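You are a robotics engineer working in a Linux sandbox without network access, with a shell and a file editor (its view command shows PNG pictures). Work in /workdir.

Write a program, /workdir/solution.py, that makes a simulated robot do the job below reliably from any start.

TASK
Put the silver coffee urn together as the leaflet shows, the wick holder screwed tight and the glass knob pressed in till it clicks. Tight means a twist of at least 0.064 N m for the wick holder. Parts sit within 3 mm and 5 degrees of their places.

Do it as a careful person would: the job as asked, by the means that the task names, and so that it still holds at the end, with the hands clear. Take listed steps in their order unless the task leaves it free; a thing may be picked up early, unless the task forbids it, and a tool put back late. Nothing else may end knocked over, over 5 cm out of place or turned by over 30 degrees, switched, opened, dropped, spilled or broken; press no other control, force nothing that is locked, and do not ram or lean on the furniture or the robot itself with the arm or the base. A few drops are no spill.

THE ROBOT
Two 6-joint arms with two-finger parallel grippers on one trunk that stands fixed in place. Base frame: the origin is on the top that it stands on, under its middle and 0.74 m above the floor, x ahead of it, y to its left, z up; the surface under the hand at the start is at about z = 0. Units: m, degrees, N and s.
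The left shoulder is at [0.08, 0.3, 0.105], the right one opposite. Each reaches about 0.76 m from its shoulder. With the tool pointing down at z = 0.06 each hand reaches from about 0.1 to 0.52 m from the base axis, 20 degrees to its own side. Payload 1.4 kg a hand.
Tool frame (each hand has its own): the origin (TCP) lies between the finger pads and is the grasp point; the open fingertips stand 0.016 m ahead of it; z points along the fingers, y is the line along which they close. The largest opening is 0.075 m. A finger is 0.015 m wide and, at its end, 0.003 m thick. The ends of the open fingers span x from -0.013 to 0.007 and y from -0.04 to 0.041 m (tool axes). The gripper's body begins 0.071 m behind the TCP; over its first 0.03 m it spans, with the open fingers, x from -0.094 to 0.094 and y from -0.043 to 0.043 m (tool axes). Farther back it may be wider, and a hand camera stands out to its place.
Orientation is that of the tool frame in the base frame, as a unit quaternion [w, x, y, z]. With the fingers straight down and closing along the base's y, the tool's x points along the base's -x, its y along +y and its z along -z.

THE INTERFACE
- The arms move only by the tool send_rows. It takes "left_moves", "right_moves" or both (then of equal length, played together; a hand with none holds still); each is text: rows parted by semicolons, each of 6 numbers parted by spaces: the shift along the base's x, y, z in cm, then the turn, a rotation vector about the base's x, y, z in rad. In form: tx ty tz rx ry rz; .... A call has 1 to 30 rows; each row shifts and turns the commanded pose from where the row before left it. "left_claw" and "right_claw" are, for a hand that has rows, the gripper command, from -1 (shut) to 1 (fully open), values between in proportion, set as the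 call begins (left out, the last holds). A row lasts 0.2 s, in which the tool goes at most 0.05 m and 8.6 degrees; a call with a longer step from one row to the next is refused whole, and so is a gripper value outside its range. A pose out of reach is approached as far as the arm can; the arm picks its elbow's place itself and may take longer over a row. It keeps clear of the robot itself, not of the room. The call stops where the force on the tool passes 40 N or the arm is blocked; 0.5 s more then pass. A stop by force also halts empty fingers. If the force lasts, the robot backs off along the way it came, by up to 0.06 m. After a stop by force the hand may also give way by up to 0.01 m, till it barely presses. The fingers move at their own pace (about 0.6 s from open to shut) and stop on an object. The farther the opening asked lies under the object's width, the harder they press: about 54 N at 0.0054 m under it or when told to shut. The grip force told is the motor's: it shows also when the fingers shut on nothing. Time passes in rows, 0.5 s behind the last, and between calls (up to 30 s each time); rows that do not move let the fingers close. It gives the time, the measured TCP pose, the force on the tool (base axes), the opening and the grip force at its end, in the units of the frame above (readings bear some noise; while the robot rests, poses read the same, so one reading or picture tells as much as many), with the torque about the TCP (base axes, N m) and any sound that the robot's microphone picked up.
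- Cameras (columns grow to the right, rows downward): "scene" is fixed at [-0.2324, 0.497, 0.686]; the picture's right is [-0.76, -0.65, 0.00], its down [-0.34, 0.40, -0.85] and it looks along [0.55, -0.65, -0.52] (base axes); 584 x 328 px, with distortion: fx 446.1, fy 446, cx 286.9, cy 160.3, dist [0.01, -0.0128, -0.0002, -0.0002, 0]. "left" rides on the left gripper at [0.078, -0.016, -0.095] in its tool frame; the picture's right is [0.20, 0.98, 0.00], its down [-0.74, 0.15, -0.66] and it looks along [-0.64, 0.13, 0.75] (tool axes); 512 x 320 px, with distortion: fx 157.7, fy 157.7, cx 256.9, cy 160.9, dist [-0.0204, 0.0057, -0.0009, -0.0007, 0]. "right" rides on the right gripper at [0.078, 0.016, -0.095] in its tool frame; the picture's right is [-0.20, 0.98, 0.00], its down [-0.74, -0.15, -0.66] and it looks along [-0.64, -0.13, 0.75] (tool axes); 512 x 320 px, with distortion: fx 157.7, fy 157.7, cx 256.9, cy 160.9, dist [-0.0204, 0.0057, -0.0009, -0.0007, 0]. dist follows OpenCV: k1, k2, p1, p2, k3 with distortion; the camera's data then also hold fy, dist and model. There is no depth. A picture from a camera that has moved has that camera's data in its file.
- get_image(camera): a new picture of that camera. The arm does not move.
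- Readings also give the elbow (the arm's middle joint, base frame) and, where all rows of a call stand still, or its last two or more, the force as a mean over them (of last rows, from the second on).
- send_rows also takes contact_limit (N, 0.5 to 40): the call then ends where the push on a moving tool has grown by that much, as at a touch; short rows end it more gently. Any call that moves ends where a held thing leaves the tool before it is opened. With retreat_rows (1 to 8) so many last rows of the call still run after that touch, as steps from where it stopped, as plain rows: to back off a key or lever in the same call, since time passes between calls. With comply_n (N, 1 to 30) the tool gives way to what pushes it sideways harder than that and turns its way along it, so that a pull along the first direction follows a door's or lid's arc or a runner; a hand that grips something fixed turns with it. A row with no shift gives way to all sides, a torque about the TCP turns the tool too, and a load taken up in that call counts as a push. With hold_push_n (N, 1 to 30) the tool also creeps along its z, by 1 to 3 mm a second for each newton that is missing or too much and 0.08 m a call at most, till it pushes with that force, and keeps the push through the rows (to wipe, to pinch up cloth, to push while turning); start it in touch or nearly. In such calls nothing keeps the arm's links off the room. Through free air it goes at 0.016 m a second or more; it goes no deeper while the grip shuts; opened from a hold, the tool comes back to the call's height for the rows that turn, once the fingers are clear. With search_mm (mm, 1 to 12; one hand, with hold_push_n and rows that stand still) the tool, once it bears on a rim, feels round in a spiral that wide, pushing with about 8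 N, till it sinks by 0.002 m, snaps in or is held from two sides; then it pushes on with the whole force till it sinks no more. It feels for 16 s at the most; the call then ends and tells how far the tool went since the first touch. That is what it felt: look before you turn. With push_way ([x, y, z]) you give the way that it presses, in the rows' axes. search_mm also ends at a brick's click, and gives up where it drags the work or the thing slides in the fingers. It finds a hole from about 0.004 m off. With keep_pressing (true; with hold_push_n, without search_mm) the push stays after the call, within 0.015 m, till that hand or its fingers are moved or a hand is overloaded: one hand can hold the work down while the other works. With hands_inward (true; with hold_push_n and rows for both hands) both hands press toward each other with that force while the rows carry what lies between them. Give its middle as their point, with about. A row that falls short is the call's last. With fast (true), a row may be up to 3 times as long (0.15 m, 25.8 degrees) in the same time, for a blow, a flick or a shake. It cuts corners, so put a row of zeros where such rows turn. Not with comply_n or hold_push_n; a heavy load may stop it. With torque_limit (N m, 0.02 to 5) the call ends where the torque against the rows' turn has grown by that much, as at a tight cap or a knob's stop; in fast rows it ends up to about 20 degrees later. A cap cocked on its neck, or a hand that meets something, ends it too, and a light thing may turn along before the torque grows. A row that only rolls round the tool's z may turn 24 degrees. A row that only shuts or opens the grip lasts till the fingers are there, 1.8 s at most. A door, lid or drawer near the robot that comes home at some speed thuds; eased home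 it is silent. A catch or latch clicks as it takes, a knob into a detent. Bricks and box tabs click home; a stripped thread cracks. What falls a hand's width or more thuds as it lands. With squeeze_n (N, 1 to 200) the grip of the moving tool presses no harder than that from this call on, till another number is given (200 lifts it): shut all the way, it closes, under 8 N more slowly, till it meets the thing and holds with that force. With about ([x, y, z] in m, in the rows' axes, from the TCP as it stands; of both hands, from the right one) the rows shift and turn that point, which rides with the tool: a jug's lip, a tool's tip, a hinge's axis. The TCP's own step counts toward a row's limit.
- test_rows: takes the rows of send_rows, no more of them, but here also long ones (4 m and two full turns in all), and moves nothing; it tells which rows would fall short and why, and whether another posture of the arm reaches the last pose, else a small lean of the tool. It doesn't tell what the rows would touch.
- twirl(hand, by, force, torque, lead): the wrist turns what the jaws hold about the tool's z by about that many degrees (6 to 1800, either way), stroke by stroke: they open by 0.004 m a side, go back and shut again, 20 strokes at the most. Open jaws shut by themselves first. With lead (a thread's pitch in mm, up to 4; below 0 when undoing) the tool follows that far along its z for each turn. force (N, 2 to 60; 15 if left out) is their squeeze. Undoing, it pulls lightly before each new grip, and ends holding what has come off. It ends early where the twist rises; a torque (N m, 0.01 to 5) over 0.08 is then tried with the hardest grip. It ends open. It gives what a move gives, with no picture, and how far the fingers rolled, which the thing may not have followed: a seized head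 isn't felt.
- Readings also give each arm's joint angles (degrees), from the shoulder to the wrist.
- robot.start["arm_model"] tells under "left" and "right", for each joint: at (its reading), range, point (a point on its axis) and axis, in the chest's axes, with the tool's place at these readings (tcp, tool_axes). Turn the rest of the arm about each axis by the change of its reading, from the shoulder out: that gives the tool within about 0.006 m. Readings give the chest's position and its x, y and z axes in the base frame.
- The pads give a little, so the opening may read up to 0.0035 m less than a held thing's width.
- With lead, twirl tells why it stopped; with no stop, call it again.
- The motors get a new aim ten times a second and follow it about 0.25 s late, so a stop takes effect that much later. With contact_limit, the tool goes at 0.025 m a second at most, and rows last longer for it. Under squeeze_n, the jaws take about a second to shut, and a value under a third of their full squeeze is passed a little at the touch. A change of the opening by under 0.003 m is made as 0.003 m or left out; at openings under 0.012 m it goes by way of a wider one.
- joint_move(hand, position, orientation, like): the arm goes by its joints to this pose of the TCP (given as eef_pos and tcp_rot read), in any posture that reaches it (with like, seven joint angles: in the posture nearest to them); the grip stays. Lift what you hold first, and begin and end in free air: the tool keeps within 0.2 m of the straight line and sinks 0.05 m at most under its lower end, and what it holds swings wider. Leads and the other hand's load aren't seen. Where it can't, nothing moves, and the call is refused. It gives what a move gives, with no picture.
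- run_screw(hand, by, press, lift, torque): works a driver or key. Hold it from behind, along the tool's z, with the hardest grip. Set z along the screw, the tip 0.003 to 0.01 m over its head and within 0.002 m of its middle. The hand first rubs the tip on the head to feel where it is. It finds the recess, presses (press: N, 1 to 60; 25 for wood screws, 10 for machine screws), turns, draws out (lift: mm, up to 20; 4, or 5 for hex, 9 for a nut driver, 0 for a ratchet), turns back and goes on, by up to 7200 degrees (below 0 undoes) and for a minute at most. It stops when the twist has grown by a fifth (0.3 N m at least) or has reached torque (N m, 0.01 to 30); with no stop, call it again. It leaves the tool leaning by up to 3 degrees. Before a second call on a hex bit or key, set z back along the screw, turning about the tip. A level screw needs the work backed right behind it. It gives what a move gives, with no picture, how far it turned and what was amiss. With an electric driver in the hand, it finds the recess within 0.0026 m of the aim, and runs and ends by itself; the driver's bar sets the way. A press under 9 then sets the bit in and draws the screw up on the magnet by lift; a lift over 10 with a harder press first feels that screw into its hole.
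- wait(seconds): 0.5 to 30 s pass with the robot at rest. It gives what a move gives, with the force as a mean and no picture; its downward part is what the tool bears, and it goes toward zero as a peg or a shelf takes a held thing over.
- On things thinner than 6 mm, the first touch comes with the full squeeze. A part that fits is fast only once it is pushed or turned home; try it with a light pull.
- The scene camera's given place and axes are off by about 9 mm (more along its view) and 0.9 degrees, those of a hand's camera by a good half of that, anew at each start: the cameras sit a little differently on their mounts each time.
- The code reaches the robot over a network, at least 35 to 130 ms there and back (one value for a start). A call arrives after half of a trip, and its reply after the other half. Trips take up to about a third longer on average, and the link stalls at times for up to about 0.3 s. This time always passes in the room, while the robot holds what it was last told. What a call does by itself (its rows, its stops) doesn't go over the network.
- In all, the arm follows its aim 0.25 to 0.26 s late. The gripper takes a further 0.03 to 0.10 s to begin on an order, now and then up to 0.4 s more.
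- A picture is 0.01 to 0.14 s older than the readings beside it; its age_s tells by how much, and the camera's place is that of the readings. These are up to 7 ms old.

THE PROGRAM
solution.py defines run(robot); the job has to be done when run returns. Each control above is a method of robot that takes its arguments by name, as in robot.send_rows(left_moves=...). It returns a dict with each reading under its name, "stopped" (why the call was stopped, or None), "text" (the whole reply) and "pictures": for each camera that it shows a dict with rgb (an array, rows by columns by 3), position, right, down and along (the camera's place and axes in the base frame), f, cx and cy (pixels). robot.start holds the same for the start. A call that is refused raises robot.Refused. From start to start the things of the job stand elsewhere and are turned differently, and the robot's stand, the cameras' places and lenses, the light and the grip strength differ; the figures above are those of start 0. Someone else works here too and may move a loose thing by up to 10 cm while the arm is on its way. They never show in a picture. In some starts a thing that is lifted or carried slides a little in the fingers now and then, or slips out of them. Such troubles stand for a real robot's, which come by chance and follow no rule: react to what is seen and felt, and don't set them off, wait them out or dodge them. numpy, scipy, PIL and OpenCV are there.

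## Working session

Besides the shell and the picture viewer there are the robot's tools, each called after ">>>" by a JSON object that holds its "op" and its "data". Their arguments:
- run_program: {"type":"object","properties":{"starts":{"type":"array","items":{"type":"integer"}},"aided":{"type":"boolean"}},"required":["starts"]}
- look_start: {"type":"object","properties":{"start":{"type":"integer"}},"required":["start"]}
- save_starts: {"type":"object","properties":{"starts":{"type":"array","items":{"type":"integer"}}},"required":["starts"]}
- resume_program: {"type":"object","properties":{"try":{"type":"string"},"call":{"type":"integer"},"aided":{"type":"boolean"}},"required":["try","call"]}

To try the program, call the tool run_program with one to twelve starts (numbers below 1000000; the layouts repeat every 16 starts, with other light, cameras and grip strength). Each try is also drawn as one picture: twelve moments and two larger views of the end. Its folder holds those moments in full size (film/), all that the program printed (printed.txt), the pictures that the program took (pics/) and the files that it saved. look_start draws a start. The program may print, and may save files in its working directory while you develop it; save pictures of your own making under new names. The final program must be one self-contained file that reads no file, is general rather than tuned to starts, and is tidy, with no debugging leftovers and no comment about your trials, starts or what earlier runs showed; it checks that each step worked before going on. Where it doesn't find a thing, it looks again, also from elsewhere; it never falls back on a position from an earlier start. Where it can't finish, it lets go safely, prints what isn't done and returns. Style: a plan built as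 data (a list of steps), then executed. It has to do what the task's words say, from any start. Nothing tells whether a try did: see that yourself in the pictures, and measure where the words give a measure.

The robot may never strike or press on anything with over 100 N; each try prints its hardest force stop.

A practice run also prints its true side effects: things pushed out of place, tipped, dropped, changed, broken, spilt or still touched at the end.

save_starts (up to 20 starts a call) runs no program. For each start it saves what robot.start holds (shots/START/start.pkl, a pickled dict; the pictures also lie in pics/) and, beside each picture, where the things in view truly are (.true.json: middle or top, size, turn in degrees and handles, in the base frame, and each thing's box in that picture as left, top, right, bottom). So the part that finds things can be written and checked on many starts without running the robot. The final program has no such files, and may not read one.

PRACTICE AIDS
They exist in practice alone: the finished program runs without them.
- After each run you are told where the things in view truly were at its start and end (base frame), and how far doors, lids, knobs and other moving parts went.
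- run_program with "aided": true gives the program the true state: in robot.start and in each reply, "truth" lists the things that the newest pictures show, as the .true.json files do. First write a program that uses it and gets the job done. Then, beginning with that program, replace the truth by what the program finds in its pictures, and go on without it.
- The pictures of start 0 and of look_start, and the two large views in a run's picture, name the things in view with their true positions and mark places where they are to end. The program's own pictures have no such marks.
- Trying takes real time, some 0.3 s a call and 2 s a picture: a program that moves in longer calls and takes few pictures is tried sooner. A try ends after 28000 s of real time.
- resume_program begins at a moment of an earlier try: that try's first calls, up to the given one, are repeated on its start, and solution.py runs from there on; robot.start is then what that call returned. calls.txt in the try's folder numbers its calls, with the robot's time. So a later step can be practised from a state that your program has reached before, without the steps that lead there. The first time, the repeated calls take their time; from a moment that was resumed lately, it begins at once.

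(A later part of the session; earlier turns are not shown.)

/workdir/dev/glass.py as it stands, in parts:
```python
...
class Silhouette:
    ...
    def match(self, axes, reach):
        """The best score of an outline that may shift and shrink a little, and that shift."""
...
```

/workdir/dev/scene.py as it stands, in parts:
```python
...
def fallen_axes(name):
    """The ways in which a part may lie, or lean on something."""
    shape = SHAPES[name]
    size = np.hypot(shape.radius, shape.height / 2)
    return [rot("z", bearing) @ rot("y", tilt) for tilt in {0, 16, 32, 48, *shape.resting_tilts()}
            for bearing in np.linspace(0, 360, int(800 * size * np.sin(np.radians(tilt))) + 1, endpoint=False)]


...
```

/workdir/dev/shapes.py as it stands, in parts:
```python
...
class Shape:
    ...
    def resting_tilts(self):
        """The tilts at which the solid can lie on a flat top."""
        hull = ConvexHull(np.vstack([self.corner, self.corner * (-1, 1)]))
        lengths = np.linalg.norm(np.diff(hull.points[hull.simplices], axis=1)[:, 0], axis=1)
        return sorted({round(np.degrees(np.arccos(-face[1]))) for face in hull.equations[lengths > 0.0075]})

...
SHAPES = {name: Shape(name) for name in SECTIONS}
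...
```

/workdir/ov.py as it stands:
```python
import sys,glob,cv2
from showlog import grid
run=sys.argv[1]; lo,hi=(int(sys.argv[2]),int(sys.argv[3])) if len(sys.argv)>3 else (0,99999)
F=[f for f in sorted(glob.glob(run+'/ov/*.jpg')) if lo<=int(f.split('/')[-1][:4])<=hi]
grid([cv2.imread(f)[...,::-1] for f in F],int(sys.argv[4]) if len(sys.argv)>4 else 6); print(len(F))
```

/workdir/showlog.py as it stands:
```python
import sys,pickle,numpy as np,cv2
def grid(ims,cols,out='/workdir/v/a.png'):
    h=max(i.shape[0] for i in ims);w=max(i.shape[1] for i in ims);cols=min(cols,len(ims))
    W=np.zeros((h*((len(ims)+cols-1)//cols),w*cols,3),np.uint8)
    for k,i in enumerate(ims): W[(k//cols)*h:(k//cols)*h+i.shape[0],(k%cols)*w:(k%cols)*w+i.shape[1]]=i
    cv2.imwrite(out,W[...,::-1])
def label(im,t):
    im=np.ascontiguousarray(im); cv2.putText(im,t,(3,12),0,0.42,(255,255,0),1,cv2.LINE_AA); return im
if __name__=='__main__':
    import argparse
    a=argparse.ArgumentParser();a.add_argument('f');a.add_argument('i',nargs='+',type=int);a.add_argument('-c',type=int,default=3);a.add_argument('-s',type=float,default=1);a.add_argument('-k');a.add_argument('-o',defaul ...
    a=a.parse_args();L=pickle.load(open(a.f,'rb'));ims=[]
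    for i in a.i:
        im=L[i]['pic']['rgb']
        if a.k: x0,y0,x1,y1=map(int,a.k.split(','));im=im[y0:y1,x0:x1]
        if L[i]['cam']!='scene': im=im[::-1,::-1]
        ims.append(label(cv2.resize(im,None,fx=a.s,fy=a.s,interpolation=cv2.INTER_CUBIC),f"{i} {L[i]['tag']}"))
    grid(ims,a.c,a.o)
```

View /workdir/runs/030_start134/film.png

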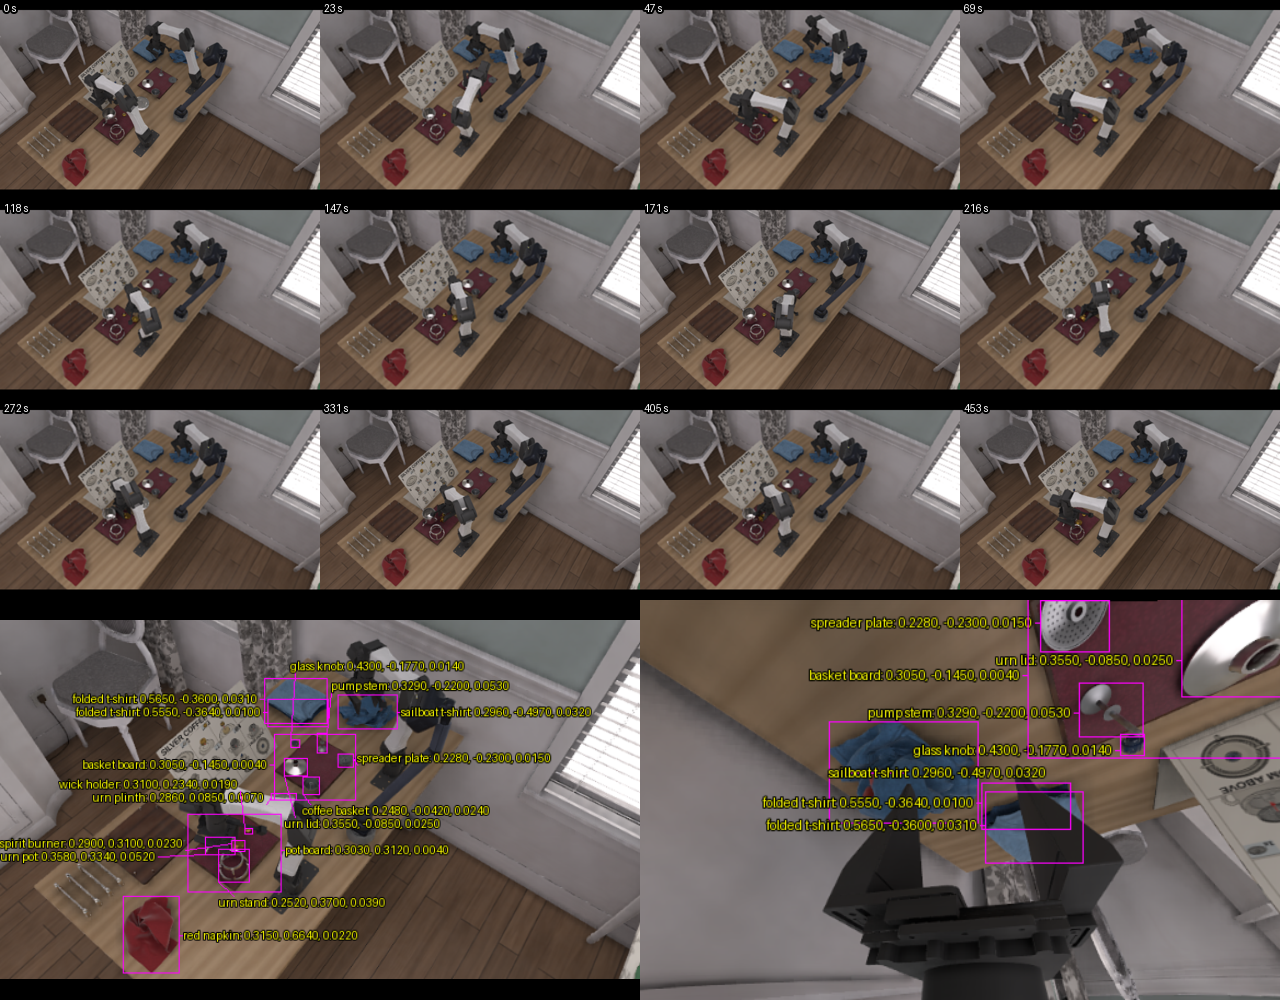

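```bash
cd /workdir; python3 ov.py runs/030_start134 85 185; cat dev/shapes.py
```

```text
13
from grip import *  #DEV

# -------------------------------------------------------------- part shapes
# Half sections (radius, height, and how well the corner shows as a line), in mm, anticlockwise.
SECTIONS = {
    "plinth": [[(0, 0, 0), (60.6, 0, 0), (61.3, 5.1, 1), (59.2, 8, 0), (43.3, 8, 0), (43.3, 11.8, 1), (41.4, 14, 1), (25.1, 14, 1),
                (23.1, 11.8, 1), (23, 8, 0), (0, 8, 0)]],
    "burner": [[(0, 0, 0), (22.4, 0, 0), (22.3, 16.6, 0.5), (20.2, 18.7, 0), (5, 20.7, 0), (4.7, 30, 0.5), (0, 30, 0)]],
    "wick holder": [[(0, 0, 0), (13, 0, 0), (13.1, 10, 1), (4.5, 13, 0), (4.5, 16, 0), (3.8, 16, 0), (3.8, 20.7, 0), (0, 21, 0)]],
    "stand": [[(44.2, 0, 0), (49.4, 0, 0), (49, 5.3, 1), (43.8, 5.5, 1)],
              [(30.3, 49, 0), (35.4, 49.3, 0), (36, 62, 1), (32, 62, 0.5), (30.5, 59.5, 1)]],
    "pot": [[(0, 0, 0), (29.8, 0, 0), (30, 5, 0), (35.7, 5, 0), (41.4, 22, 0), (42, 77, 0), (43.5, 78.3, 0), (42.9, 80, 0),
             (42.9, 86.7, 1), (39.7, 86.6, 1), (39.8, 18, 0), (30, 12, 0), (18.8, 3, 1), (0, 3, 0)]],
    "stem": [[(0, 0, 0), (17.3, 0.7, 0), (18, 3, 1), (2.6, 11, 0), (2.6, 37.5, 0), (8.4, 37.8, 0), (9, 40, 1), (2.6, 40, 0),
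              (2.6, 87, 0), (1.1, 90, 0), (0, 90, 0)]],
    "basket": [[(3, 0, 0), (29.7, 0, 0), (30, 32, 1), (28.1, 32, 1), (28, 2, 0), (6.4, 2, 0), (6.5, 32, 1), (3.1, 32, 1)]],
    "spreader": [[(3, 0, 0), (30.8, 0, 0), (31.1, 3, 1), (6.5, 3, 0), (6.5, 13, 1), (3, 13, 1)]],
    "lid": [[(0, 0, 0), (38.7, 0, 0), (39, 4, 0), (43, 4.2, 0), (43.5, 6.8, 1), (13.2, 22.2, 0), (13.4, 32.8, 1), (9.9, 32.8, 1),
             (9.5, 24, 0), (0, 24, 0)]],
    "knob": [[(0, 0, 0), (8.2, 0, 0), (8.2, 7, 0), (13.3, 7, 0), (13.3, 20, 0), (8.2, 27, 0), (0, 27, 0)]],
}
# Legs, handles and tap: thickness (radius), bearings about the axis, and middle line (radius, height).
TUBES = {
    "stand": [(2.8, (45, 135, 225, 315), [(38, 52), (40.5, 46), (44.5, 38), (44, 28), (43, 18), (45, 11), (46.5, 5)])],
    "pot": [(3.3, (90, 270), [(44.5, 71), (51, 76), (55, 79), (63, 76), (66, 68), (65, 57.5), (61, 50), (54, 42), (45, 36)]),
            (3.0, (0,), [(44, 23.5), (62, 23), (70, 20), (73, 14)]),
            (2.2, (0,), [(56.5, 28), (56.5, 42.5)])],
}
FOLD = {"stand": 90, "pot": 360}


def along_line(corners, spacing):
    """Evenly spaced points on a polyline, and its direction there."""
    run = np.r_[0, np.cumsum(np.linalg.norm(np.diff(corners, axis=0), axis=1))]
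    marks = np.linspace(0, run[-1], int(run[-1] / spacing) + 2)
    points = np.column_stack([np.interp(marks, run, column) for column in np.transpose(corners)])
    way = np.gradient(points, axis=0)
    return points, way / np.linalg.norm(way, axis=1, keepdims=True)


class Shape:
    """A solid of revolution about z, with the tubes that stand out from it."""

    def __init__(self, name):
        loops = [np.array(loop, float) * (0.001, 0.001, 1) for loop in SECTIONS[name]]
        self.corner, self.marked = np.vstack(loops)[:, :2], np.vstack(loops)[:, 2]
        self.side = np.vstack([np.roll(loop, -1, 0) - loop for loop in loops])[:, :2]
        self.length = np.linalg.norm(self.side, axis=1)
        self.normal = self.side[:, ::-1] * (1, -1) / self.length[:, None]
        before = np.concatenate([np.roll(block, 1) for block in np.split(np.arange(len(self.side)), np.cumsum([len(l) for l in loops])[:-1])])
        self.normal_before = self.normal[before]
        self.convex = np.sum(self.normal_before * self.side, 1) < 0
        self.real = self.corner[:, 0] + np.abs(self.side[:, 0]) > 0
        self.radius, self.height = self.corner.max(0)
        self.middle, self.glass = np.array([0, 0, self.height / 2]), name == "knob"

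        tubes = [np.zeros((0, 7))]
        for thickness, bearings, line in TUBES.get(name, ()):
            for bearing in bearings:
                points, way = along_line(np.insert(np.array(line) / 1000, 1, 0, axis=1) @ rot("z", -bearing), 0.003)
                tubes.append(np.column_stack([points, way, np.full(len(points), thickness / 1000)]))
        self.tube, self.tube_way, self.tube_radius = np.split(np.vstack(tubes), (3, 6), axis=1)

        solid = np.zeros((800, 400), np.uint8)
        cv2.fillPoly(solid, [np.int32(16 * (loop[:, :2] / 0.0005 + (0, 300))) for loop in loops], 1, shift=4)
        self.field = 0.0005 * (ndimage.distance_transform_edt(1 - solid) - ndimage.distance_transform_edt(solid))
        flat = np.vstack([along_line(loop[:, :2], 0.012)[0] for loop in loops] + [self.corner[self.convex]])
        self.skin = np.vstack([[r * rot("z", angle)[0] + z * UP for angle in np.linspace(0, 360, int(r / 0.002) + 1, endpoint=False)]
                               for r, z in flat] + [self.tube[::2]])
        self.skin_radius = np.r_[np.zeros(len(self.skin) - len(self.tube[::2])), self.tube_radius[::2, 0]]

    def distance(self, points):
        """From points in the shape's frame to its surface; below zero inside."""
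        cell = np.array([points[:, 2] / 0.0005 + 300, np.hypot(points[:, 0], points[:, 1]) / 0.0005])
        gap = ndimage.map_coordinates(self.field, cell, order=1, mode="nearest")
        near = np.flatnonzero(gap < 0.06)
        if len(self.tube) and len(near):
            gap[near] = np.minimum(gap[near], np.min(cdist(points[near], self.tube[::2]) - self.tube_radius[::2, 0], 1))
        return gap

    def resting_tilts(self):
        """The tilts at which the solid can lie on a flat top."""
        hull = ConvexHull(np.vstack([self.corner, self.corner * (-1, 1)]))
        lengths = np.linalg.norm(np.diff(hull.points[hull.simplices], axis=1)[:, 0], axis=1)
        return sorted({round(np.degrees(np.arccos(-face[1]))) for face in hull.equations[lengths > 0.0075]})

    def laid(self, axes, spot):
        """The pose, with these axes, in which the solid has its middle over a spot and just touches it."""
        middle = axes @ self.middle
        return frame(axes, spot - (middle[0], middle[1], np.min(self.skin @ axes[2] - self.skin_radius)))

    def blocks(self, points, eye):
        """Which of the lines from points to an eye (both in the shape's frame) pass through the solid."""
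        ray = (eye - points)[:, None, :]
        corner, side, (nr, nz) = self.corner[self.real], self.side[self.real], self.normal[self.real].T
        p = points[:, None, :]
        level, climb = nr * corner[:, 0] + nz * (corner[:, 1] - p[..., 2]), nz * ray[..., 2]
        a = nr**2 * np.sum(ray[..., :2]**2, -1) - climb**2
        b = nr**2 * np.sum(ray[..., :2] * p[..., :2], -1) + level * climb
        c = nr**2 * np.sum(p[..., :2]**2, -1) - level**2
        root = np.sqrt(np.maximum(b * b - a * c, 0))
        t = (-b + np.stack([root, -root])) / np.where(np.abs(a) < 1e-14, 1e-14, a)
        hit = p + t[..., None] * ray
        dr, dz = np.hypot(hit[..., 0], hit[..., 1]) - corner[:, 0], hit[..., 2] - corner[:, 1]
        along = (dr * side[:, 0] + dz * side[:, 1]) / np.sum(side**2, 1)
        return np.any((t > 0) & (t < 1) & (along >= 0) & (along <= 1) & (np.abs(dr * nr + dz * nz) < 1e-5), (0, 2))

    def edges(self, eye, spacing):
        """Points, tangents and weights of the outline and of the marked corners that an eye sees."""
        range_, bearing = np.hypot(eye[0], eye[1]), np.arctan2(eye[1], eye[0])
        rings = np.flatnonzero((self.corner[:, 0] > 0.002) & (self.convex | (self.marked > 0)))
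        counts = np.maximum(2 * np.pi * self.corner[rings, 0] / spacing, 8).astype(int)
        ring = np.repeat(rings, counts)
        turn = np.concatenate([(np.arange(n) + 0.5) * 2 * np.pi / n for n in counts])
        sight = np.column_stack([range_ * np.cos(turn), np.full(len(turn), eye[2])]) - self.corner[ring]
        front, front_before = np.sum(sight * self.normal[ring], 1) > 0, np.sum(sight * self.normal_before[ring], 1) > 0
        weight = np.where(front != front_before, 1.0 * self.convex[ring], self.marked[ring] * front)
        lift = self.normal[ring] + self.normal_before[ring]

        nr, nz = self.normal.T
        grazing = (nr * self.corner[:, 0] - nz * (eye[2] - self.corner[:, 1])) / np.where(np.abs(nr * range_) < 1e-9, 1e-9, nr * range_)
        walls = np.flatnonzero((np.abs(grazing) < 0.97) & (nr > 0.01) & self.real)
        counts = np.rint(self.length[walls] / spacing).astype(int)
        wall = np.tile(np.repeat(walls, counts), 2)
        share = np.tile(np.concatenate([np.zeros(0)] + [(np.arange(n) + 0.5) / n for n in counts]), 2)
        wall_turn = np.arccos(grazing[wall]) * np.repeat([1, -1], len(wall) // 2)

        turn = bearing + np.r_[turn, wall_turn]
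        out = np.column_stack([np.cos(turn), np.sin(turn)])

        def spun(flat):
            return np.column_stack([out * flat[:, :1], flat[:, 1]])
        points = spun(np.vstack([self.corner[ring], self.corner[wall] + share[:, None] * self.side[wall]]))
        tangents = spun(np.vstack([0 * lift, self.side[wall] / self.length[wall, None]]))
        tangents[:len(ring), :2] = out[:len(ring), ::-1] * (-1, 1)
        weight = np.r_[weight, np.ones(len(wall))]
        keep = np.flatnonzero(weight > 0)
        keep = keep[~self.blocks((points + 0.0003 * spun(np.vstack([lift, self.normal[wall]])))[keep], eye)]
        return points[keep], tangents[keep], weight[keep]

    def tube_edges(self, eye):
        """Points and tangents of the tubes' outlines."""
        aside = np.cross(self.tube_way, eye - self.tube)
        aside *= self.tube_radius / np.linalg.norm(aside, axis=1, keepdims=True)
        points, tangents = np.vstack([self.tube + aside, self.tube - aside]), np.vstack([self.tube_way] * 2)
        keep = ~self.blocks(points, eye)
        return points[keep], tangents[keep]


SHAPES = {name: Shape(name) for name in SECTIONS}
MASS = {"burner": 0.06, "wick holder": 0.01, "stand": 0.13, "pot": 0.32, "stem": 0.03, "basket": 0.05, "spreader": 0.02, "lid": 0.085, "knob": 0.02}
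```

View /workdir/v/a.png

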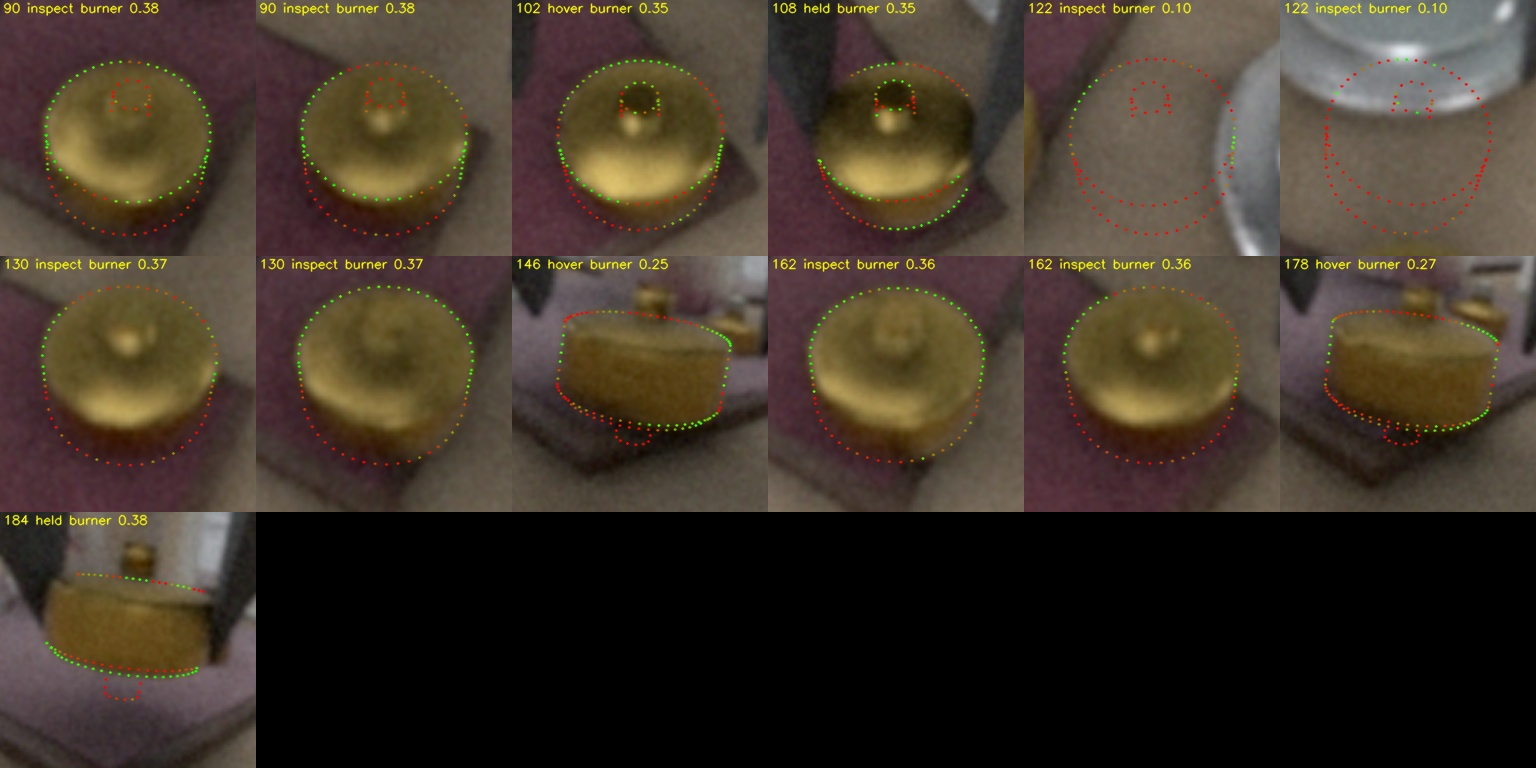

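```bash
cd /workdir; cat dev/fit.py dev/scan.py
```

```text
from shapes import *  #DEV

# ------------------------------------------------------------- pose fitting
def prepare(view):
    """Adds the gripper's mask and the colour gradients, in units of what counts as a clear edge."""
    view.hidden = gripper_mask(view)
    smooth = cv2.GaussianBlur(view.rgb.astype(np.float32), (0, 0), 0.6)
    dx, dy = cv2.Scharr(smooth, -1, 1, 0) / 32, cv2.Scharr(smooth, -1, 0, 1) / 32
    tensor = np.dstack([(dx * dx).sum(2), (dx * dy).sum(2), (dy * dy).sum(2)])
    grain = np.percentile(tensor[..., 0] + tensor[..., 2], 30)
    view.tensor = tensor / np.float32(9 * grain + 25)
    return view


def edge_strength(view, pixels, normals):
    """How strongly the colour changes across, rather than along, a line through the pixels."""
    xx, xy, yy = np.moveaxis(cv2.remap(view.tensor, pixels.astype(np.float32), None, cv2.INTER_CUBIC), -1, 0)
    nx, ny = normals[..., 0], normals[..., 1]
    across = xx * nx * nx + 2 * xy * nx * ny + yy * ny * ny
    return np.sqrt(np.maximum(across - 3 * (xx + yy - across), 0))


def outline(shape, pose, view, eye, screens=()):
    """Edge points of a shape that a camera at eye can see; screens are other solids in the base frame."""
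    local = apply(inverse(pose), eye[:3, 3])
    points, tangents, weight = shape.edges(local, 2.5 * np.linalg.norm(local - shape.middle) / view.focal[0])
    ahead = apply(inverse(eye) @ pose, points)
    keep = view.sees(view.pixels(ahead), 3) & (ahead[:, 2] > 0.02)
    for other, place in screens:
        to_other = inverse(place) @ view.pose
        sight, centre = unit(ahead.mean(0)) if keep.any() else UP, apply(inverse(to_other), other.middle)
        if keep.any() and np.linalg.norm(np.cross(sight, centre)) < 2 * (other.radius + other.height + shape.radius):
            keep[keep] = ~other.blocks(apply(to_other, ahead[keep]), to_other[:3, 3])
    return points[keep], tangents[keep], weight[keep]


def in_sight(shape, pose, view, eye, screens):
    """Whether the most of a shape's outline is clear of other solids."""
    return len(outline(shape, pose, view, eye, screens)[0]) > 0.6 * len(outline(shape, pose, view, eye)[0]) + 4


def drawn(view, to_camera, points, tangents):
    """Pixels of edge points, and the edge's normals in the picture."""
    ahead = apply(to_camera, points)
    pixels = view.pixels(ahead)
    run = view.pixels(ahead + 1e-5 * tangents @ to_camera[:3, :3].T) - pixels
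    return pixels, run[:, ::-1] * (1, -1) / (np.linalg.norm(run, axis=1, keepdims=True) + 1e-12)


def match_edges(view, to_camera, points, tangents, reach):
    """For each model point: the edge's normal in the picture, the way (px) to the best edge near it, and its merit."""
    pixels, normals = drawn(view, to_camera, points, tangents)
    steps = np.arange(-np.ceil(5 * reach) - 1, np.ceil(5 * reach) + 2) / 2
    probes = pixels[:, None] + steps[:, None] * normals[:, None]
    strength = edge_strength(view, probes, normals[:, None]) * view.sees(probes, 0)
    left, mid, right = strength[:, :-2], strength[:, 1:-1], strength[:, 2:]
    way = steps[1:-1] + 0.25 * (left - right) / np.minimum(left - 2 * mid + right, -1e-6)
    merit = np.where((mid > left) & (mid >= right), mid**2 / (1 + mid**2) * np.exp(-0.5 * np.minimum((way / reach)**2, 50)), 0)
    rows, best = np.arange(len(points)), merit.argmax(1)
    return normals, np.clip(way[rows, best], steps[0], steps[-1]), merit[rows, best]


class Fit:
    """A shape's pose, drawn to the edges in some views and held back by a prior."""

    def __init__(self, shape, pose, views, spread, screens=(), held=False, reaches=(2.5, 1.8, 1.2, 0.9, 0.7, 0.7)):
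        eyes = [view.arm.mount if held else view.pose for view in views]
        firmness = np.diag(spread**-2.0)
        self.pose, drift = pose, np.zeros(6)
        for k, reach in enumerate(reaches):
            if k % 3 == 0:
                outlines = [outline(shape, self.pose, view, eye, screens) for view, eye in zip(views, eyes)]
            centre = apply(self.pose, shape.middle)
            self.info, pull = firmness.copy(), -firmness @ drift
            self.merits, self.sizes = np.zeros(len(views)), np.zeros(len(views))
            for i, (view, eye, (points, tangents, weight)) in enumerate(zip(views, eyes, outlines)):
                if len(points) < 6:
                    continue
                normals, way, merit = match_edges(view, inverse(eye) @ self.pose, points, tangents, reach)
                placed = apply(self.pose, points)
                ahead = apply(inverse(eye), placed)
                slope = np.column_stack([normals, -np.sum(normals * ahead[:, :2], 1) / ahead[:, 2]]) * view.focal[0] / ahead[:, 2:]
                slope = slope @ eye[:3, :3].T
                slope = np.hstack([slope, np.cross(placed - centre, slope)])
                trust = weight * merit / (reach + 0.3)**2
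                self.info += slope.T @ (slope * trust[:, None])
                pull += slope.T @ (trust * way)
                self.merits[i], self.sizes[i] = weight @ merit, weight.sum()
            step = np.linalg.solve(self.info, pull)
            drift += step
            self.pose = frame(from_rotvec(step[3:]), centre + step[:3]) @ frame(None, -centre) @ self.pose
        self.score = self.merits.sum() / (self.sizes.sum() + 10)


def fit_turn(shape, pose, views, angles):
    """The pose turned about its axis, by one of the angles, so that its tubes lie on edges."""
    def score(angle):
        found, seen = 0.0, 10.0
        for view in views:
            to_camera = inverse(view.pose) @ pose @ frame(rot("z", angle))
            points, tangents = shape.tube_edges(inverse(to_camera)[:3, 3])
            if len(points):
                pixels, normals = drawn(view, to_camera, points, tangents)
                strength, shown = edge_strength(view, pixels[None], normals[None])[0], view.sees(pixels)
                found, seen = found + shown @ (strength**2 / (1 + strength**2)), seen + shown.sum()
        return found / seen
    best = max(angles, key=score)
    return pose @ frame(rot("z", max(best + np.arange(-2, 2.1, 0.5), key=score)))
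from fit import *  #DEV

# ------------------------------------------------------------ finding parts
BOARD = 0.008
DIRECTIONS, BRASS, COOL = 8, 8, 9
TINTS = {"burner": (BRASS, 0.012, 0.012), "wick holder": (BRASS, 0.006, 0.009), "knob": (COOL, 0.014, 0.007)}
TILE, GRID = 0.075, 0.0025


def clue_maps(view):
    """Undistorted maps of the lines in each direction, of brass and of cool colour."""
    if not hasattr(view, "clues"):
        grid = np.dstack(np.meshgrid(np.arange(view.size[0]), np.arange(view.size[1])))
        pixels = view.pixels(np.dstack([(grid - view.middle) / view.focal, np.ones(grid.shape[:2])])).astype(np.float32)
        usable = np.float32(view.sees(pixels))
        maps = []
        for angle in np.arange(DIRECTIONS) * np.pi / DIRECTIONS:
            strength = edge_strength(view, pixels, np.float32([np.cos(angle), np.sin(angle)]))
            line = usable * strength**2 / (1 + strength**2)
            maps.append(cv2.GaussianBlur(line, (0, 0), 0.8) - 0.9 * cv2.GaussianBlur(line, (0, 0), 4))
        red, green, blue = np.moveaxis(cv2.remap(cv2.GaussianBlur(view.rgb.astype(np.float32), (0, 0), 1), pixels, None, cv2.INTER_LINEAR), -1, 0)
        total = red + green + blue + 30
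        maps += [np.clip(((green - blue) / total - 0.1) / 0.06, 0, 1), np.clip(((blue - red) / total + 0.1) / 0.07, 0, 1)]
        view.clues, view.usable = np.float16(np.array(maps) * usable), usable
    return view.clues, view.usable


def gather(view, points, layers, shifts):
    """The clues under the points, and whether they are in sight, for each shift of them all."""
    clues, usable = clue_maps(view)
    lens = np.array([[view.focal[0], 0, view.middle[0] + 0.5], [0, view.focal[1], view.middle[1] + 0.5], [0, 0, 1]]) @ view.pose[:3, :3].T
    u, v, w = np.float32(lens @ (points - view.pose[:3, 3]).T)[:, None, :] + np.float32(lens @ shifts.T)[:, :, None]
    w = 1 / np.maximum(w, 0.01)
    index = np.clip(v * w, 0, view.size[1] - 1).astype(np.int32) * view.size[0] + np.clip(u * w, 0, view.size[0] - 1).astype(np.int32)
    return clues.take(index + layers * usable.size).astype(np.float32), usable.take(index)


def tint_score(name, pose, views, shifts=np.zeros((1, 3))):
    """How far the part's colour is found inside it, and not around it."""
    if name not in TINTS:
        return np.ones(len(shifts))
    layer, height, radius = TINTS[name]
    circle = np.array([rot("z", angle)[0] for angle in range(0, 360, 45)])
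    inside = apply(pose, radius * circle + height * UP)
    around = apply(pose, height * UP) + (SHAPES[name].radius + 0.009) * circle
    found, seen = np.sum([gather(view, np.vstack([inside, around]), layer, shifts) for view in views], 0).reshape(2, -1, 2, 8).sum(3)
    return np.maximum((found / (seen + 2)) @ (1, -1), 0)


def best_views(views, point, count, limit=0.5):
    """The views that see a point from nearest by and most from above."""
    def cost(view):
        sight = view.pose[:3, 3] - point
        halo = view.project(point + 0.025 * np.vstack([np.eye(3)[:2], -np.eye(3)[:2], 0 * UP]))
        return np.linalg.norm(sight) * (1.4 - 0.4 * unit(sight)[2]) / max(view.sees(halo).mean(), 0.01)**0.7
    return [view for price, _, view in sorted((cost(v), k, v) for k, v in enumerate(views))[:count] if price < limit]


def scan(name, rest, tiles):
    """Likely poses of a part, best first: the pose rest, shifted over tiles given as (middle, views)."""
    shape, found = SHAPES[name], []
    steps = np.arange(-TILE / 2, TILE / 2, GRID)
    shifts = np.array([[x, y, 0] for x in steps for y in steps])
    for middle, views in tiles:
        pose = frame(None, (*middle, 0)) @ rest
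        tint = tint_score(name, pose, views, shifts)
        if tint.max() < 0.25:
            continue
        total, count = np.zeros(len(shifts)), np.full(len(shifts), 40.0)
        for view in views:
            points, tangents, _ = shape.edges(apply(inverse(pose), view.pose[:3, 3]), shape.radius / 8)
            every = max(1, len(points) // 50)
            points, tangents = apply(pose, points[::every]), tangents[::every] @ pose[:3, :3].T
            run = view.project(points + 1e-4 * tangents) - view.project(points)
            layers = np.rint(np.arctan2(-run[:, 0], run[:, 1]) / np.pi * DIRECTIONS).astype(np.int32) % DIRECTIONS
            clues, seen = gather(view, points, layers, shifts)
            total, count = total + clues.sum(1), count + seen.sum(1)
        score = (total / count + 0.1 * (name in TINTS)) * tint
        found.append((score.max(), frame(None, shifts[score.argmax()]) @ pose))
    return sorted(found, key=lambda item: -item[0])


def tiles_over(views, low, high):
    middles = [(x, y) for x in np.arange(low[0] + TILE / 2, high[0] + TILE / 2, TILE) for y in np.arange(low[1] + TILE / 2, high[1] + TILE / 2, TILE)]
    tiles = [(middle, best_views(views, np.r_[middle, 0.02], 4)) for middle in middles]
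    return [tile for tile in tiles if tile[1]]
```

```bash
cd /workdir; cat dev/scene.py
```

```text
from hand import *  #DEV

# ---------------------------------------------------------------- the table
LOOSE = np.array([0.01, 0.01, 0.01, 0.2, 0.2, 0.2])
KNOWN = np.array([0.001, 0.001, 0.0007, 0.012, 0.012, 0.012])
WORK_AREA = np.array([(0.08, -0.75), (0.5, 0.55)])
BY_SIZE = ("pot", "stand", "lid", "basket", "spreader", "burner", "stem", "wick holder", "knob")
CONVINCING, PLAIN = 0.3, 0.42
CLUTTER = 0.06
# Balls (middle and radius, mm) on the left hand that the robot keeps away from its own body.
GUARDED = np.array([(-35, -18, -61, 61), (-33, 49, -72, 41), (71, -19, -127, 30), (-48, 0, -152, 28), (11, 34, 20, 21)]) / 1000


def first(pair):
    return pair[0]


def middle_of(name, pose):
    return apply(pose, SHAPES[name].middle)


def variants(name, pose):
    """The pose, and the same tipped a little about the part's middle."""
    middle = middle_of(name, pose)
    tips = [rot("z", bearing) @ rot("y", 14) @ rot("z", -bearing) for bearing in range(0, 360, 60) if not SHAPES[name].glass]
    return [pose] + [frame(tip, middle) @ frame(None, -middle) @ pose for tip in tips]


def fallen_axes(name):
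    """The ways in which a part may lie, or lean on something."""
    shape = SHAPES[name]
    size = np.hypot(shape.radius, shape.height / 2)
    return [rot("z", bearing) @ rot("y", tilt) for tilt in {0, 16, 32, 48, *shape.resting_tilts()}
            for bearing in np.linspace(0, 360, int(800 * size * np.sin(np.radians(tilt))) + 1, endpoint=False)]


def hand_body(hand, width):
    """Points on the hand, in the tool's frame, and the radius of the ball round each."""
    levels = np.array([16, 11, 6, 0, -7, -15, -24, -36, -50, -70]) / 1000
    points = [PALM, list(product((-0.094, -0.06, -0.025, 0.012), np.linspace(-0.045, 0.045, 5), [-0.071])),
              list(product(np.linspace(-0.081, -0.008, 6), np.linspace(-1, 1, 9) * (width / 2 + 0.025), [-0.047]))]
    for side in (-1, 1):
        corners = finger_corners(width, side)[::-1].reshape(len(FINGER_SECTIONS), 12)
        rings = np.column_stack([np.interp(levels, corners[:, 2], column) for column in corners.T]).reshape(-1, 4, 3)
        points += [rings.reshape(-1, 3), (rings[:, :2] + rings[:, 2:]).reshape(-1, 3) / 2]
    points, camera = np.vstack(points), hand.model.mount[:3, 3]
    balls = [(*camera, 0.02), (0.05, camera[1], -0.108, 0.01), (0.025, camera[1], -0.118, 0.012), (-0.044, 0, -0.125, 0.045), (-0.044, 0, -0.17, 0.045)]
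    return np.vstack([points, np.array(balls)[:, :3]]), np.r_[np.zeros(len(points)), np.array(balls)[:, 3]]


def arm_body(hand, joints):
    """The middles of balls, of 0.05 m radius, that cover the arm from shoulder to wrist."""
    shoulder, elbow, pitch = links(hand.name, joints)[:3]
    return apply(hand.model.foot, np.vstack([apply(shoulder, np.linspace(0.06, UPPER_ARM, 5)[:, None] * UP),
                                             apply(elbow, np.linspace(FOREARM * UP, FOREARM, 6)),
                                             apply(pitch, [(0, 0, -0.04), (0, 0, -0.08), (0.05, 0, -0.08)])]))


def distance_to_bar(points, start, end):
    way = end - start
    share = np.clip((points - start) @ way / (way @ way), 0, 1)
    return np.linalg.norm(points - start - share[:, None] * way, axis=1)


def elbow_room(hand, joints):
    """Roughly how far the hand is from where the robot would stop it, to keep it off its upper arm, its post and its beam."""
    shoulder, elbow, *_, tool = links(hand.name, joints - hand.model.params[OFFSET])
    balls = apply(tool, GUARDED[:, :3] * (1, SIDE[hand.name], 1))
    bars = [(shoulder[:3, 3], elbow[:3, 3], 0.037), (0 * UP, 0.6 * UP, 0.002), (np.array([0, -0.3, 0.014]), np.array([0, 0.3, 0.014]), 0.026)]
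    return min(np.min(distance_to_bar(balls, start, end) - GUARDED[:, 3]) - radius for start, end, radius in bars)


def leaflet_faces(landmarks):
    """The planes that bound the leaflet: its printed face, its two ends and its top."""
    points = landmarks[(landmarks[:, 2] > 0.11) & (np.abs(landmarks[:, :2]).max(1) < 0.8)]
    if len(points) < 100:
        return np.array([[0, 0, 0, 1.0]])
    middle, normal, near = np.median(points, 0), np.array([-1.0, 0, 0]), points
    for limit in (0.1, 0.04, 0.02, 0.01):
        near = points[np.abs((points - middle) @ normal) < limit]
        middle = near.mean(0)
        normal = np.linalg.eigh(np.cov(near.T))[1][:, 0]
    along = unit(np.cross(normal, UP))
    ways = [(-np.sign(normal @ middle) * normal, 50, 0.005), (along, 99, 0.04), (-along, 99, 0.04), (UP, 99, 0.03)]
    return np.array([np.r_[way, -np.percentile(near @ way, rank) - margin] for way, rank, margin in ways])


class Scene:
    """Where the parts and the obstacles are believed to be."""

    def __init__(self, landmarks=np.zeros((0, 3))):
        self.poses, self.table, self.leaflet = {}, 0.0, leaflet_faces(landmarks)
        self.refuted = {name: [] for name in SHAPES}
        self.open_ground = ConvexHull([arm_base(hand)[:2] + (x, 0) for hand in SIDE for x in (0, 0.1)])

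    def put(self, name, pose):
        """Notes a part's pose, and that the ground from the arms to there is free of clutter."""
        self.poses[name] = pose
        rim = middle_of(name, pose)[:2] + SHAPES[name].radius * SPOKES[::9]
        self.open_ground = ConvexHull(np.vstack([self.open_ground.points[self.open_ground.vertices], rim]))

    def without(self, name):
        rest = copy.copy(self)
        rest.poses = {other: pose for other, pose in self.poses.items() if other != name}
        return rest

    def screens(self, name):
        return [(SHAPES[other], pose) for other, pose in self.poses.items() if other != name]

    def clearance(self, name, pose):
        """How far a part in that pose would be from the others; below zero where another fills the place."""
        skin, least = apply(pose, SHAPES[name].skin), 0.06
        for shape, other in self.screens(name):
            apart = np.linalg.norm((middle_of(name, pose) - apply(other, shape.middle))[:2])
            if apart < 0.6 * (shape.radius + SHAPES[name].radius):
                return -0.06
            if apart < 0.2:
                least = min(least, shape.distance(apply(inverse(other), skin)).min())
        return least

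    def within_reach(self, point):
        return np.max(self.leaflet @ np.r_[point, 1]) > 0.01 and min(np.linalg.norm(point - arm_base(hand)) for hand in SIDE) < 0.58

    def refit(self, name, pose, views, spread):
        return fit_shape(SHAPES[name], pose, views, spread, self.screens(name))

    def fit(self, name, guesses, views):
        """The best fit from several guesses at a part's pose."""
        fits = [self.refit(name, guess, views, LOOSE) for guess in guesses]
        best = max(fits, key=lambda fit: fit.score - 0.02 * (fit is not fits[0]))
        return self.refit(name, best.pose, views, LOOSE)

    def search(self, name, views, tiles, levels, fallen=False):
        """The best fit of a part anywhere on the tiles, or None."""
        axes = fallen_axes(name) if fallen and not SHAPES[name].glass else [np.eye(3)]
        found = [item for level, turned in product(levels, axes) for item in scan(name, SHAPES[name].laid(turned, level * UP), tiles)]
        trials = []
        for _, pose in sorted(found, key=first, reverse=True):
            middle = middle_of(name, pose)
            nearest = best_views(views, middle, 5)
            refuted = any(np.linalg.norm((middle - place)[:2]) < 0.015 for place in self.refuted[name])
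            if nearest and not refuted and self.within_reach(middle) and self.clearance(name, pose) > -0.005:
                fit = self.fit(name, [pose], nearest)
                belief = min(1.0, 2 * tint_score(name, fit.pose, nearest)[0]) * (1 if len(nearest) > 1 else 0.7)
                trials.append((belief * fit.score, belief, [fit.pose] + variants(name, pose)[1:], nearest))
            if len(trials) == (15 if fallen else 5):
                break
        if not trials:
            return None
        _, belief, guesses, nearest = max(trials, key=first)
        fit = self.fit(name, guesses, nearest)
        fit.score *= belief
        note("search", name, fallen, [round(trial[0], 2) for trial in trials], round(belief, 2), round(fit.score, 2), fit.pose[:3, 3] * 1000, round(slant(fit.pose), 1))  #LOG
        if name in FOLD:
            fit.pose = fit_turn(SHAPES[name], fit.pose, best_views(views, middle_of(name, fit.pose), 10), range(0, FOLD[name], 3))
        return fit if fit.score > CONVINCING else None

    def search_round(self, name, views, point, reach, fallen=True):
        """The best fit of a part near a point: upright if that fits plainly, else lying any way."""
        tiles = tiles_over(views, np.maximum(point[:2] - reach, WORK_AREA[0] - 0.05), np.minimum(point[:2] + reach, WORK_AREA[1] + 0.05))
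        levels = [self.table, self.table + BOARD]
        fits = [self.search(name, views, tiles, levels)]
        if fallen and not (fits[0] and fits[0].score > 0.5):
            fits.append(self.search(name, views, tiles, levels, True))
        return max(filter(None, fits), key=lambda fit: fit.score, default=None)

    def floor(self, points):
        """The height under each point: a board's, a little less round a part that lies lower, and more where there may be clutter."""
        edges = self.open_ground.equations
        outside = np.max(points[:, :2] @ edges[:, :2].T + edges[:, 2], 1)
        heights = self.table + BOARD + CLUTTER * np.clip((outside - 0.05) / 0.04, 0, 1)
        for name, pose in self.poses.items():
            if name != "plinth":
                near = np.sum((points[:, :2] - middle_of(name, pose)[:2])**2, 1) < (SHAPES[name].radius + 0.03)**2
                heights[near] = np.minimum(heights[near], max(pose[2, 3] + np.min(SHAPES[name].skin @ pose[2, :3]), self.table - 0.002))
        return heights

    def gaps(self, hand, path, width, carried=None, ignore=()):
        """The least distance, along a path, from the arm and what it carries to each obstacle."""
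        body, radius = hand_body(hand, width)
        if carried:
            name, hold = carried
            body, radius = np.vstack([body, apply(hold, SHAPES[name].skin)]), np.r_[radius, SHAPES[name].skin_radius]
        clouds = [apply(hand.pose_at(joints), body) for joints in path]
        base = arm_base(hand.name)
        own = min(np.min(distance_to_bar(cloud, base, links(hand.name, joints)[1][:3, 3]) - radius) for cloud, joints in zip(clouds, path))
        points, radius = np.vstack(clouds), np.tile(radius, len(path))
        low = points[:, 2] - radius < self.table + CLUTTER + 0.07
        gaps = [own - 0.04, min(elbow_room(hand, joints) for joints in path), np.min(distance_to_bar(points, base, base * (1, 1, 0)) - radius) - 0.055,
                np.min(np.hypot(points[:, 0], points[:, 1]) - radius) - 0.055,
                np.min(points[low, 2] - radius[low] - self.floor(points[low]), initial=0.06)]
        points = np.vstack([points] + [arm_body(hand, joints) for joints in path])
        radius = np.r_[radius, np.full(len(points) - len(radius), 0.05)]
        gaps.append(np.min(np.max(points @ self.leaflet[:, :3].T + self.leaflet[:, 3], 1) - radius))
        for name, pose in self.poses.items():
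            near = np.sum((points - middle_of(name, pose))**2, 1) < (radius + SHAPES[name].radius + SHAPES[name].height / 2 + 0.06)**2
            if name in ignore or not near.any():
                gaps.append(0.06)
            else:
                gaps.append(np.min(SHAPES[name].distance(apply(inverse(pose), points[near])) - radius[near]))
        return np.minimum(gaps, 0.06)
```

```bash
cd /workdir; cat lf.py; cat > h9.py <<'E'
import sys, re, glob, numpy as np
from collections import defaultdict
for run in sorted(sum((glob.glob(f'runs/{r}_*') for r in sys.argv[1:]), [])):
    sc = defaultdict(list)
    try: lines = open(run + '/log.txt').read().split('\n')
    except Exception: continue
    for l in lines:
        m = re.match(r'\[\d+ \d+s\] (inspect|hover|held|base) (.+?) score ([\d.]+)', l)
        if m: sc[m[2]].append(float(m[3]))
    if sc: print(run[5:], ' '.join(f"{n[:4]} {np.median(sc[n]):.2f}/{np.percentile(sc[n], 15):.2f}" for n in ('plinth','burner','wick holder','stand','pot','stem','basket','spreader','lid','knob') if sc[n]))
E
python3 h9.py 026 027 030; cd dev; python3 -c "
from job import *
for n,s in SHAPES.items(): print(n, s.resting_tilts(), len(fallen_axes(n)))"
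```

```text
"""load fits.pkl / survey.pkl as Views"""
import sys,pickle,glob; sys.path.insert(0,'dev')
import scene as _s, builtins
from plan import *
import scene, scan, fit as fitm
scene.note=lambda *a:None
np.set_printoptions(precision=1,suppress=True,linewidth=200,legacy='1.25')
def arms(run):
    S=pickle.load(open(run+'/survey.pkl','rb')); A={}
    for n,m in S['arms'].items():
        a=ArmModel.__new__(ArmModel); vars(a).update(m); A[n]=a
    return A,S
def mk(d,A):
    v=View.__new__(View); vars(v).update(d); v.arm=A[d['hand']]; return prepare(v)
def fits(run,name=None,tag=None,cal=None):
    A,_=arms(cal or run); out=[]
    with open(run+'/fits.pkl','rb') as f:
        while True:
            try: r=pickle.load(f)
            except EOFError: break
            if (name is None or r['name']==name) and (tag is None or r['tag'] in tag):
                r['views']=[mk(d,A) for d in r['views']]; r['run']=run; out.append(r)
    return out
def crop(v,img,c,h,size=192,interp=cv2.INTER_CUBIC):
    p=v.pixels(c); s=size/(2*h)
    A=np.array([[-s,0,size/2+s*p[0]],[0,-s,size/2+s*p[1]]])
    return cv2.warpAffine(img,A,(size,size),flags=interp),A
026_start100 plin 0.64/0.53 burn 0.53/0.48 wick 0.48/0.46 stan 0.45/0.42 pot 0.53/0.45 stem 0.57/0.51 bask 0.53/0.44 spre 0.57/0.52 lid 0.63/0.58 knob 0.71/0.62
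026_start102 plin 0.64/0.61 burn 0.54/0.44 wick 0.46/0.45 stan 0.47/0.39 pot 0.59/0.52 stem 0.64/0.55 bask 0.58/0.55 spre 0.73/0.68 lid 0.65/0.61 knob 0.72/0.63
026_start103 plin 0.64/0.60 burn 0.46/0.41 wick 0.53/0.45 stan 0.49/0.45 pot 0.55/0.50 stem 0.63/0.55 bask 0.61/0.57 spre 0.71/0.61 lid 0.65/0.63 knob 0.72/0.64
026_start104 plin 0.69/0.64 burn 0.55/0.50 wick 0.47/0.38 stan 0.56/0.54 pot 0.59/0.56 stem 0.63/0.55 bask 0.58/0.52 spre 0.68/0.65 lid 0.70/0.68 knob 0.75/0.70
026_start106 plin 0.59/0.56 burn 0.49/0.35 wick 0.47/0.41 stan 0.51/0.49 pot 0.52/0.44 stem 0.45/0.38 bask 0.53/0.51 spre 0.62/0.51 lid 0.62/0.52 knob 0.71/0.65
026_start107 plin 0.67/0.66 burn 0.60/0.54 wick 0.48/0.44 stan 0.56/0.50 pot 0.61/0.51 stem 0.64/0.59 bask 0.64/0.63 spre 0.72/0.66 lid 0.76/0.73 knob 0.76/0.69
026_start108 plin 0.66/0.61 burn 0.51/0.47 wick 0.45/0.44 stan 0.47/0.42 pot 0.57/0.43 stem 0.55/0.49 bask 0.57/0.54 spre 0.61/0.56 lid 0.68/0.58 knob 0.73/0.68
026_start109 plin 0.65/0.60 burn 0.56/0.50 wick 0.50/0.33 stan 0.49/0.39 pot 0.56/0.39 stem 0.64/0.55 bask 0.60/0.58 spre 0.74/0.59 lid 0.72/0.64 knob 0.69/0.66
026_start110 plin 0.68/0.64 burn 0.58/0.55 wick 0.50/0.48 stan 0.55/0.42 pot 0.56/0.52 stem 0.58/0.51 bask 0.19/0.15 spre 0.68/0.57 lid 0.70/0.66 knob 0.77/0.71
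026_start111 plin 0.65/0.62 burn 0.57/0.47 wick 0.48/0.42 stan 0.50/0.41 pot 0.58/0.51 stem 0.60/0.53 bask 0.55/0.50 spre 0.71/0.64 lid 0.63/0.59 knob 0.70/0.56
026_start97 plin 0.65/0.61 burn 0.57/0.54 wick 0.54/0.47 stan 0.53/0.45 pot 0.59/0.43 stem 0.58/0.58 bask 0.58/0.50 spre 0.68/0.61 lid 0.67/0.65 knob 0.70/0.66
026_start98 plin 0.58/0.52 burn 0.46/0.42 wick 0.30/0.27 stan 0.41/0.34 pot 0.55/0.47 stem 0.60/0.51 bask 0.58/0.55 spre 0.69/0.60 lid 0.75/0.70 knob 0.73/0.64
027_start112 plin 0.58/0.55 burn 0.54/0.48 wick 0.42/0.40 stan 0.46/0.45 pot 0.50/0.46 stem 0.49/0.42 bask 0.50/0.47 spre 0.50/0.38 lid 0.54/0.50 knob 0.62/0.45
027_start113 plin 0.59/0.59 burn 0.56/0.46 wick 0.46/0.41 stan 0.42/0.40 pot 0.46/0.31
027_start114 plin 0.55/0.50 burn 0.46/0.43 wick 0.43/0.37 stan 0.47/0.33 pot 0.57/0.47 stem 0.60/0.56 bask 0.63/0.56 spre 0.71/0.63 lid 0.74/0.71 knob 0.74/0.62
027_start116 plin 0.62/0.61 burn 0.53/0.42 wick 0.48/0.45 stan 0.50/0.42 pot 0.57/0.42 stem 0.64/0.57 bask 0.56/0.54 spre 0.68/0.61 lid 0.69/0.35 knob 0.71/0.64
027_start117 plin 0.65/0.63 burn 0.50/0.40 wick 0.40/0.35 stan 0.45/0.42 pot 0.55/0.41 stem 0.53/0.45 bask 0.47/0.45 spre 0.57/0.45 lid 0.56/0.51 knob 0.68/0.64
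027_start119 plin 0.62/0.55 burn 0.53/0.41 wick 0.55/0.48 stan 0.51/0.39 pot 0.55/0.49 stem 0.58/0.49 bask 0.51/0.48 spre 0.66/0.56 lid 0.60/0.56 knob 0.71/0.55
027_start124 plin 0.68/0.64 burn 0.52/0.50 wick 0.41/0.39 stan 0.55/0.52 pot 0.62/0.55 stem 0.64/0.59 bask 0.61/0.55 spre 0.69/0.58 lid 0.69/0.62 knob 0.72/0.61
030_start128 plin 0.58/0.53 burn 0.42/0.38 wick 0.40/0.33 stan 0.42/0.41 pot 0.47/0.40 stem 0.45/0.43 bask 0.49/0.45 spre 0.52/0.47 lid 0.51/0.49 knob 0.64/0.42
030_start129 plin 0.66/0.64 burn 0.56/0.51 wick 0.47/0.44 stan 0.54/0.41 pot 0.64/0.39 stem 0.66/0.51 bask 0.62/0.59 spre 0.71/0.69 lid 0.66/0.59 knob 0.67/0.47
030_start130 plin 0.65/0.63 burn 0.59/0.53 wick 0.51/0.47 stan 0.52/0.49 pot 0.52/0.47 stem 0.60/0.50 bask 0.53/0.49 spre 0.69/0.64 lid 0.73/0.70 knob 0.73/0.65
030_start131 plin 0.61/0.59 burn 0.51/0.49 wick 0.47/0.44 stan 0.54/0.51 pot 0.56/0.48 stem 0.59/0.53 bask 0.54/0.52 spre 0.69/0.11 lid 0.63/0.60 knob 0.66/0.60
030_start132 plin 0.63/0.62 burn 0.50/0.47 wick 0.49/0.41 stan 0.56/0.53 pot 0.58/0.51 stem 0.61/0.58 bask 0.54/0.51 spre 0.64/0.59 lid 0.62/0.55 knob 0.70/0.55
030_start134 burn 0.35/0.14
030_start136 plin 0.64/0.61 burn 0.51/0.50 wick 0.44/0.37 stan 0.51/0.49 pot 0.53/0.46 stem 0.54/0.47 bask 0.46/0.42 spre 0.60/0.48 lid 0.64/0.61 knob 0.76/0.65
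030_start138 plin 0.65/0.61 burn 0.58/0.50 wick 0.45/0.41 stan 0.58/0.53 pot 0.58/0.47 stem 0.62/0.53 bask 0.58/0.56 spre 0.70/0.62 lid 0.70/0.62 knob 0.68/0.49
030_start140 plin 0.68/0.62 burn 0.51/0.50 wick 0.46/0.39 stan 0.46/0.39 pot 0.58/0.49 stem 0.61/0.55 bask 0.64/0.53 spre 0.69/0.55 lid 0.75/0.35 knob 0.74/0.64
030_start141 plin 0.68/0.65 burn 0.56/0.45 wick 0.49/0.44 stan 0.51/0.40 pot 0.56/0.47 stem 0.62/0.55 bask 0.58/0.56 spre 0.66/0.65 lid 0.65/0.62 knob 0.67/0.61
plinth [0, 161, 180] 97
burner [0, 90, 144, 180] 72
wick holder [0, 89, 131] 48
stand [0, 103, 180] 121
pot [0, 40, 71, 88, 94, 180] 259
stem [2, 100] 103
basket [0, 89, 180] 74
spreader [0, 158, 180] 53
lid [0, 139, 180] 86
knob [0, 54, 90, 126, 180] 70
```

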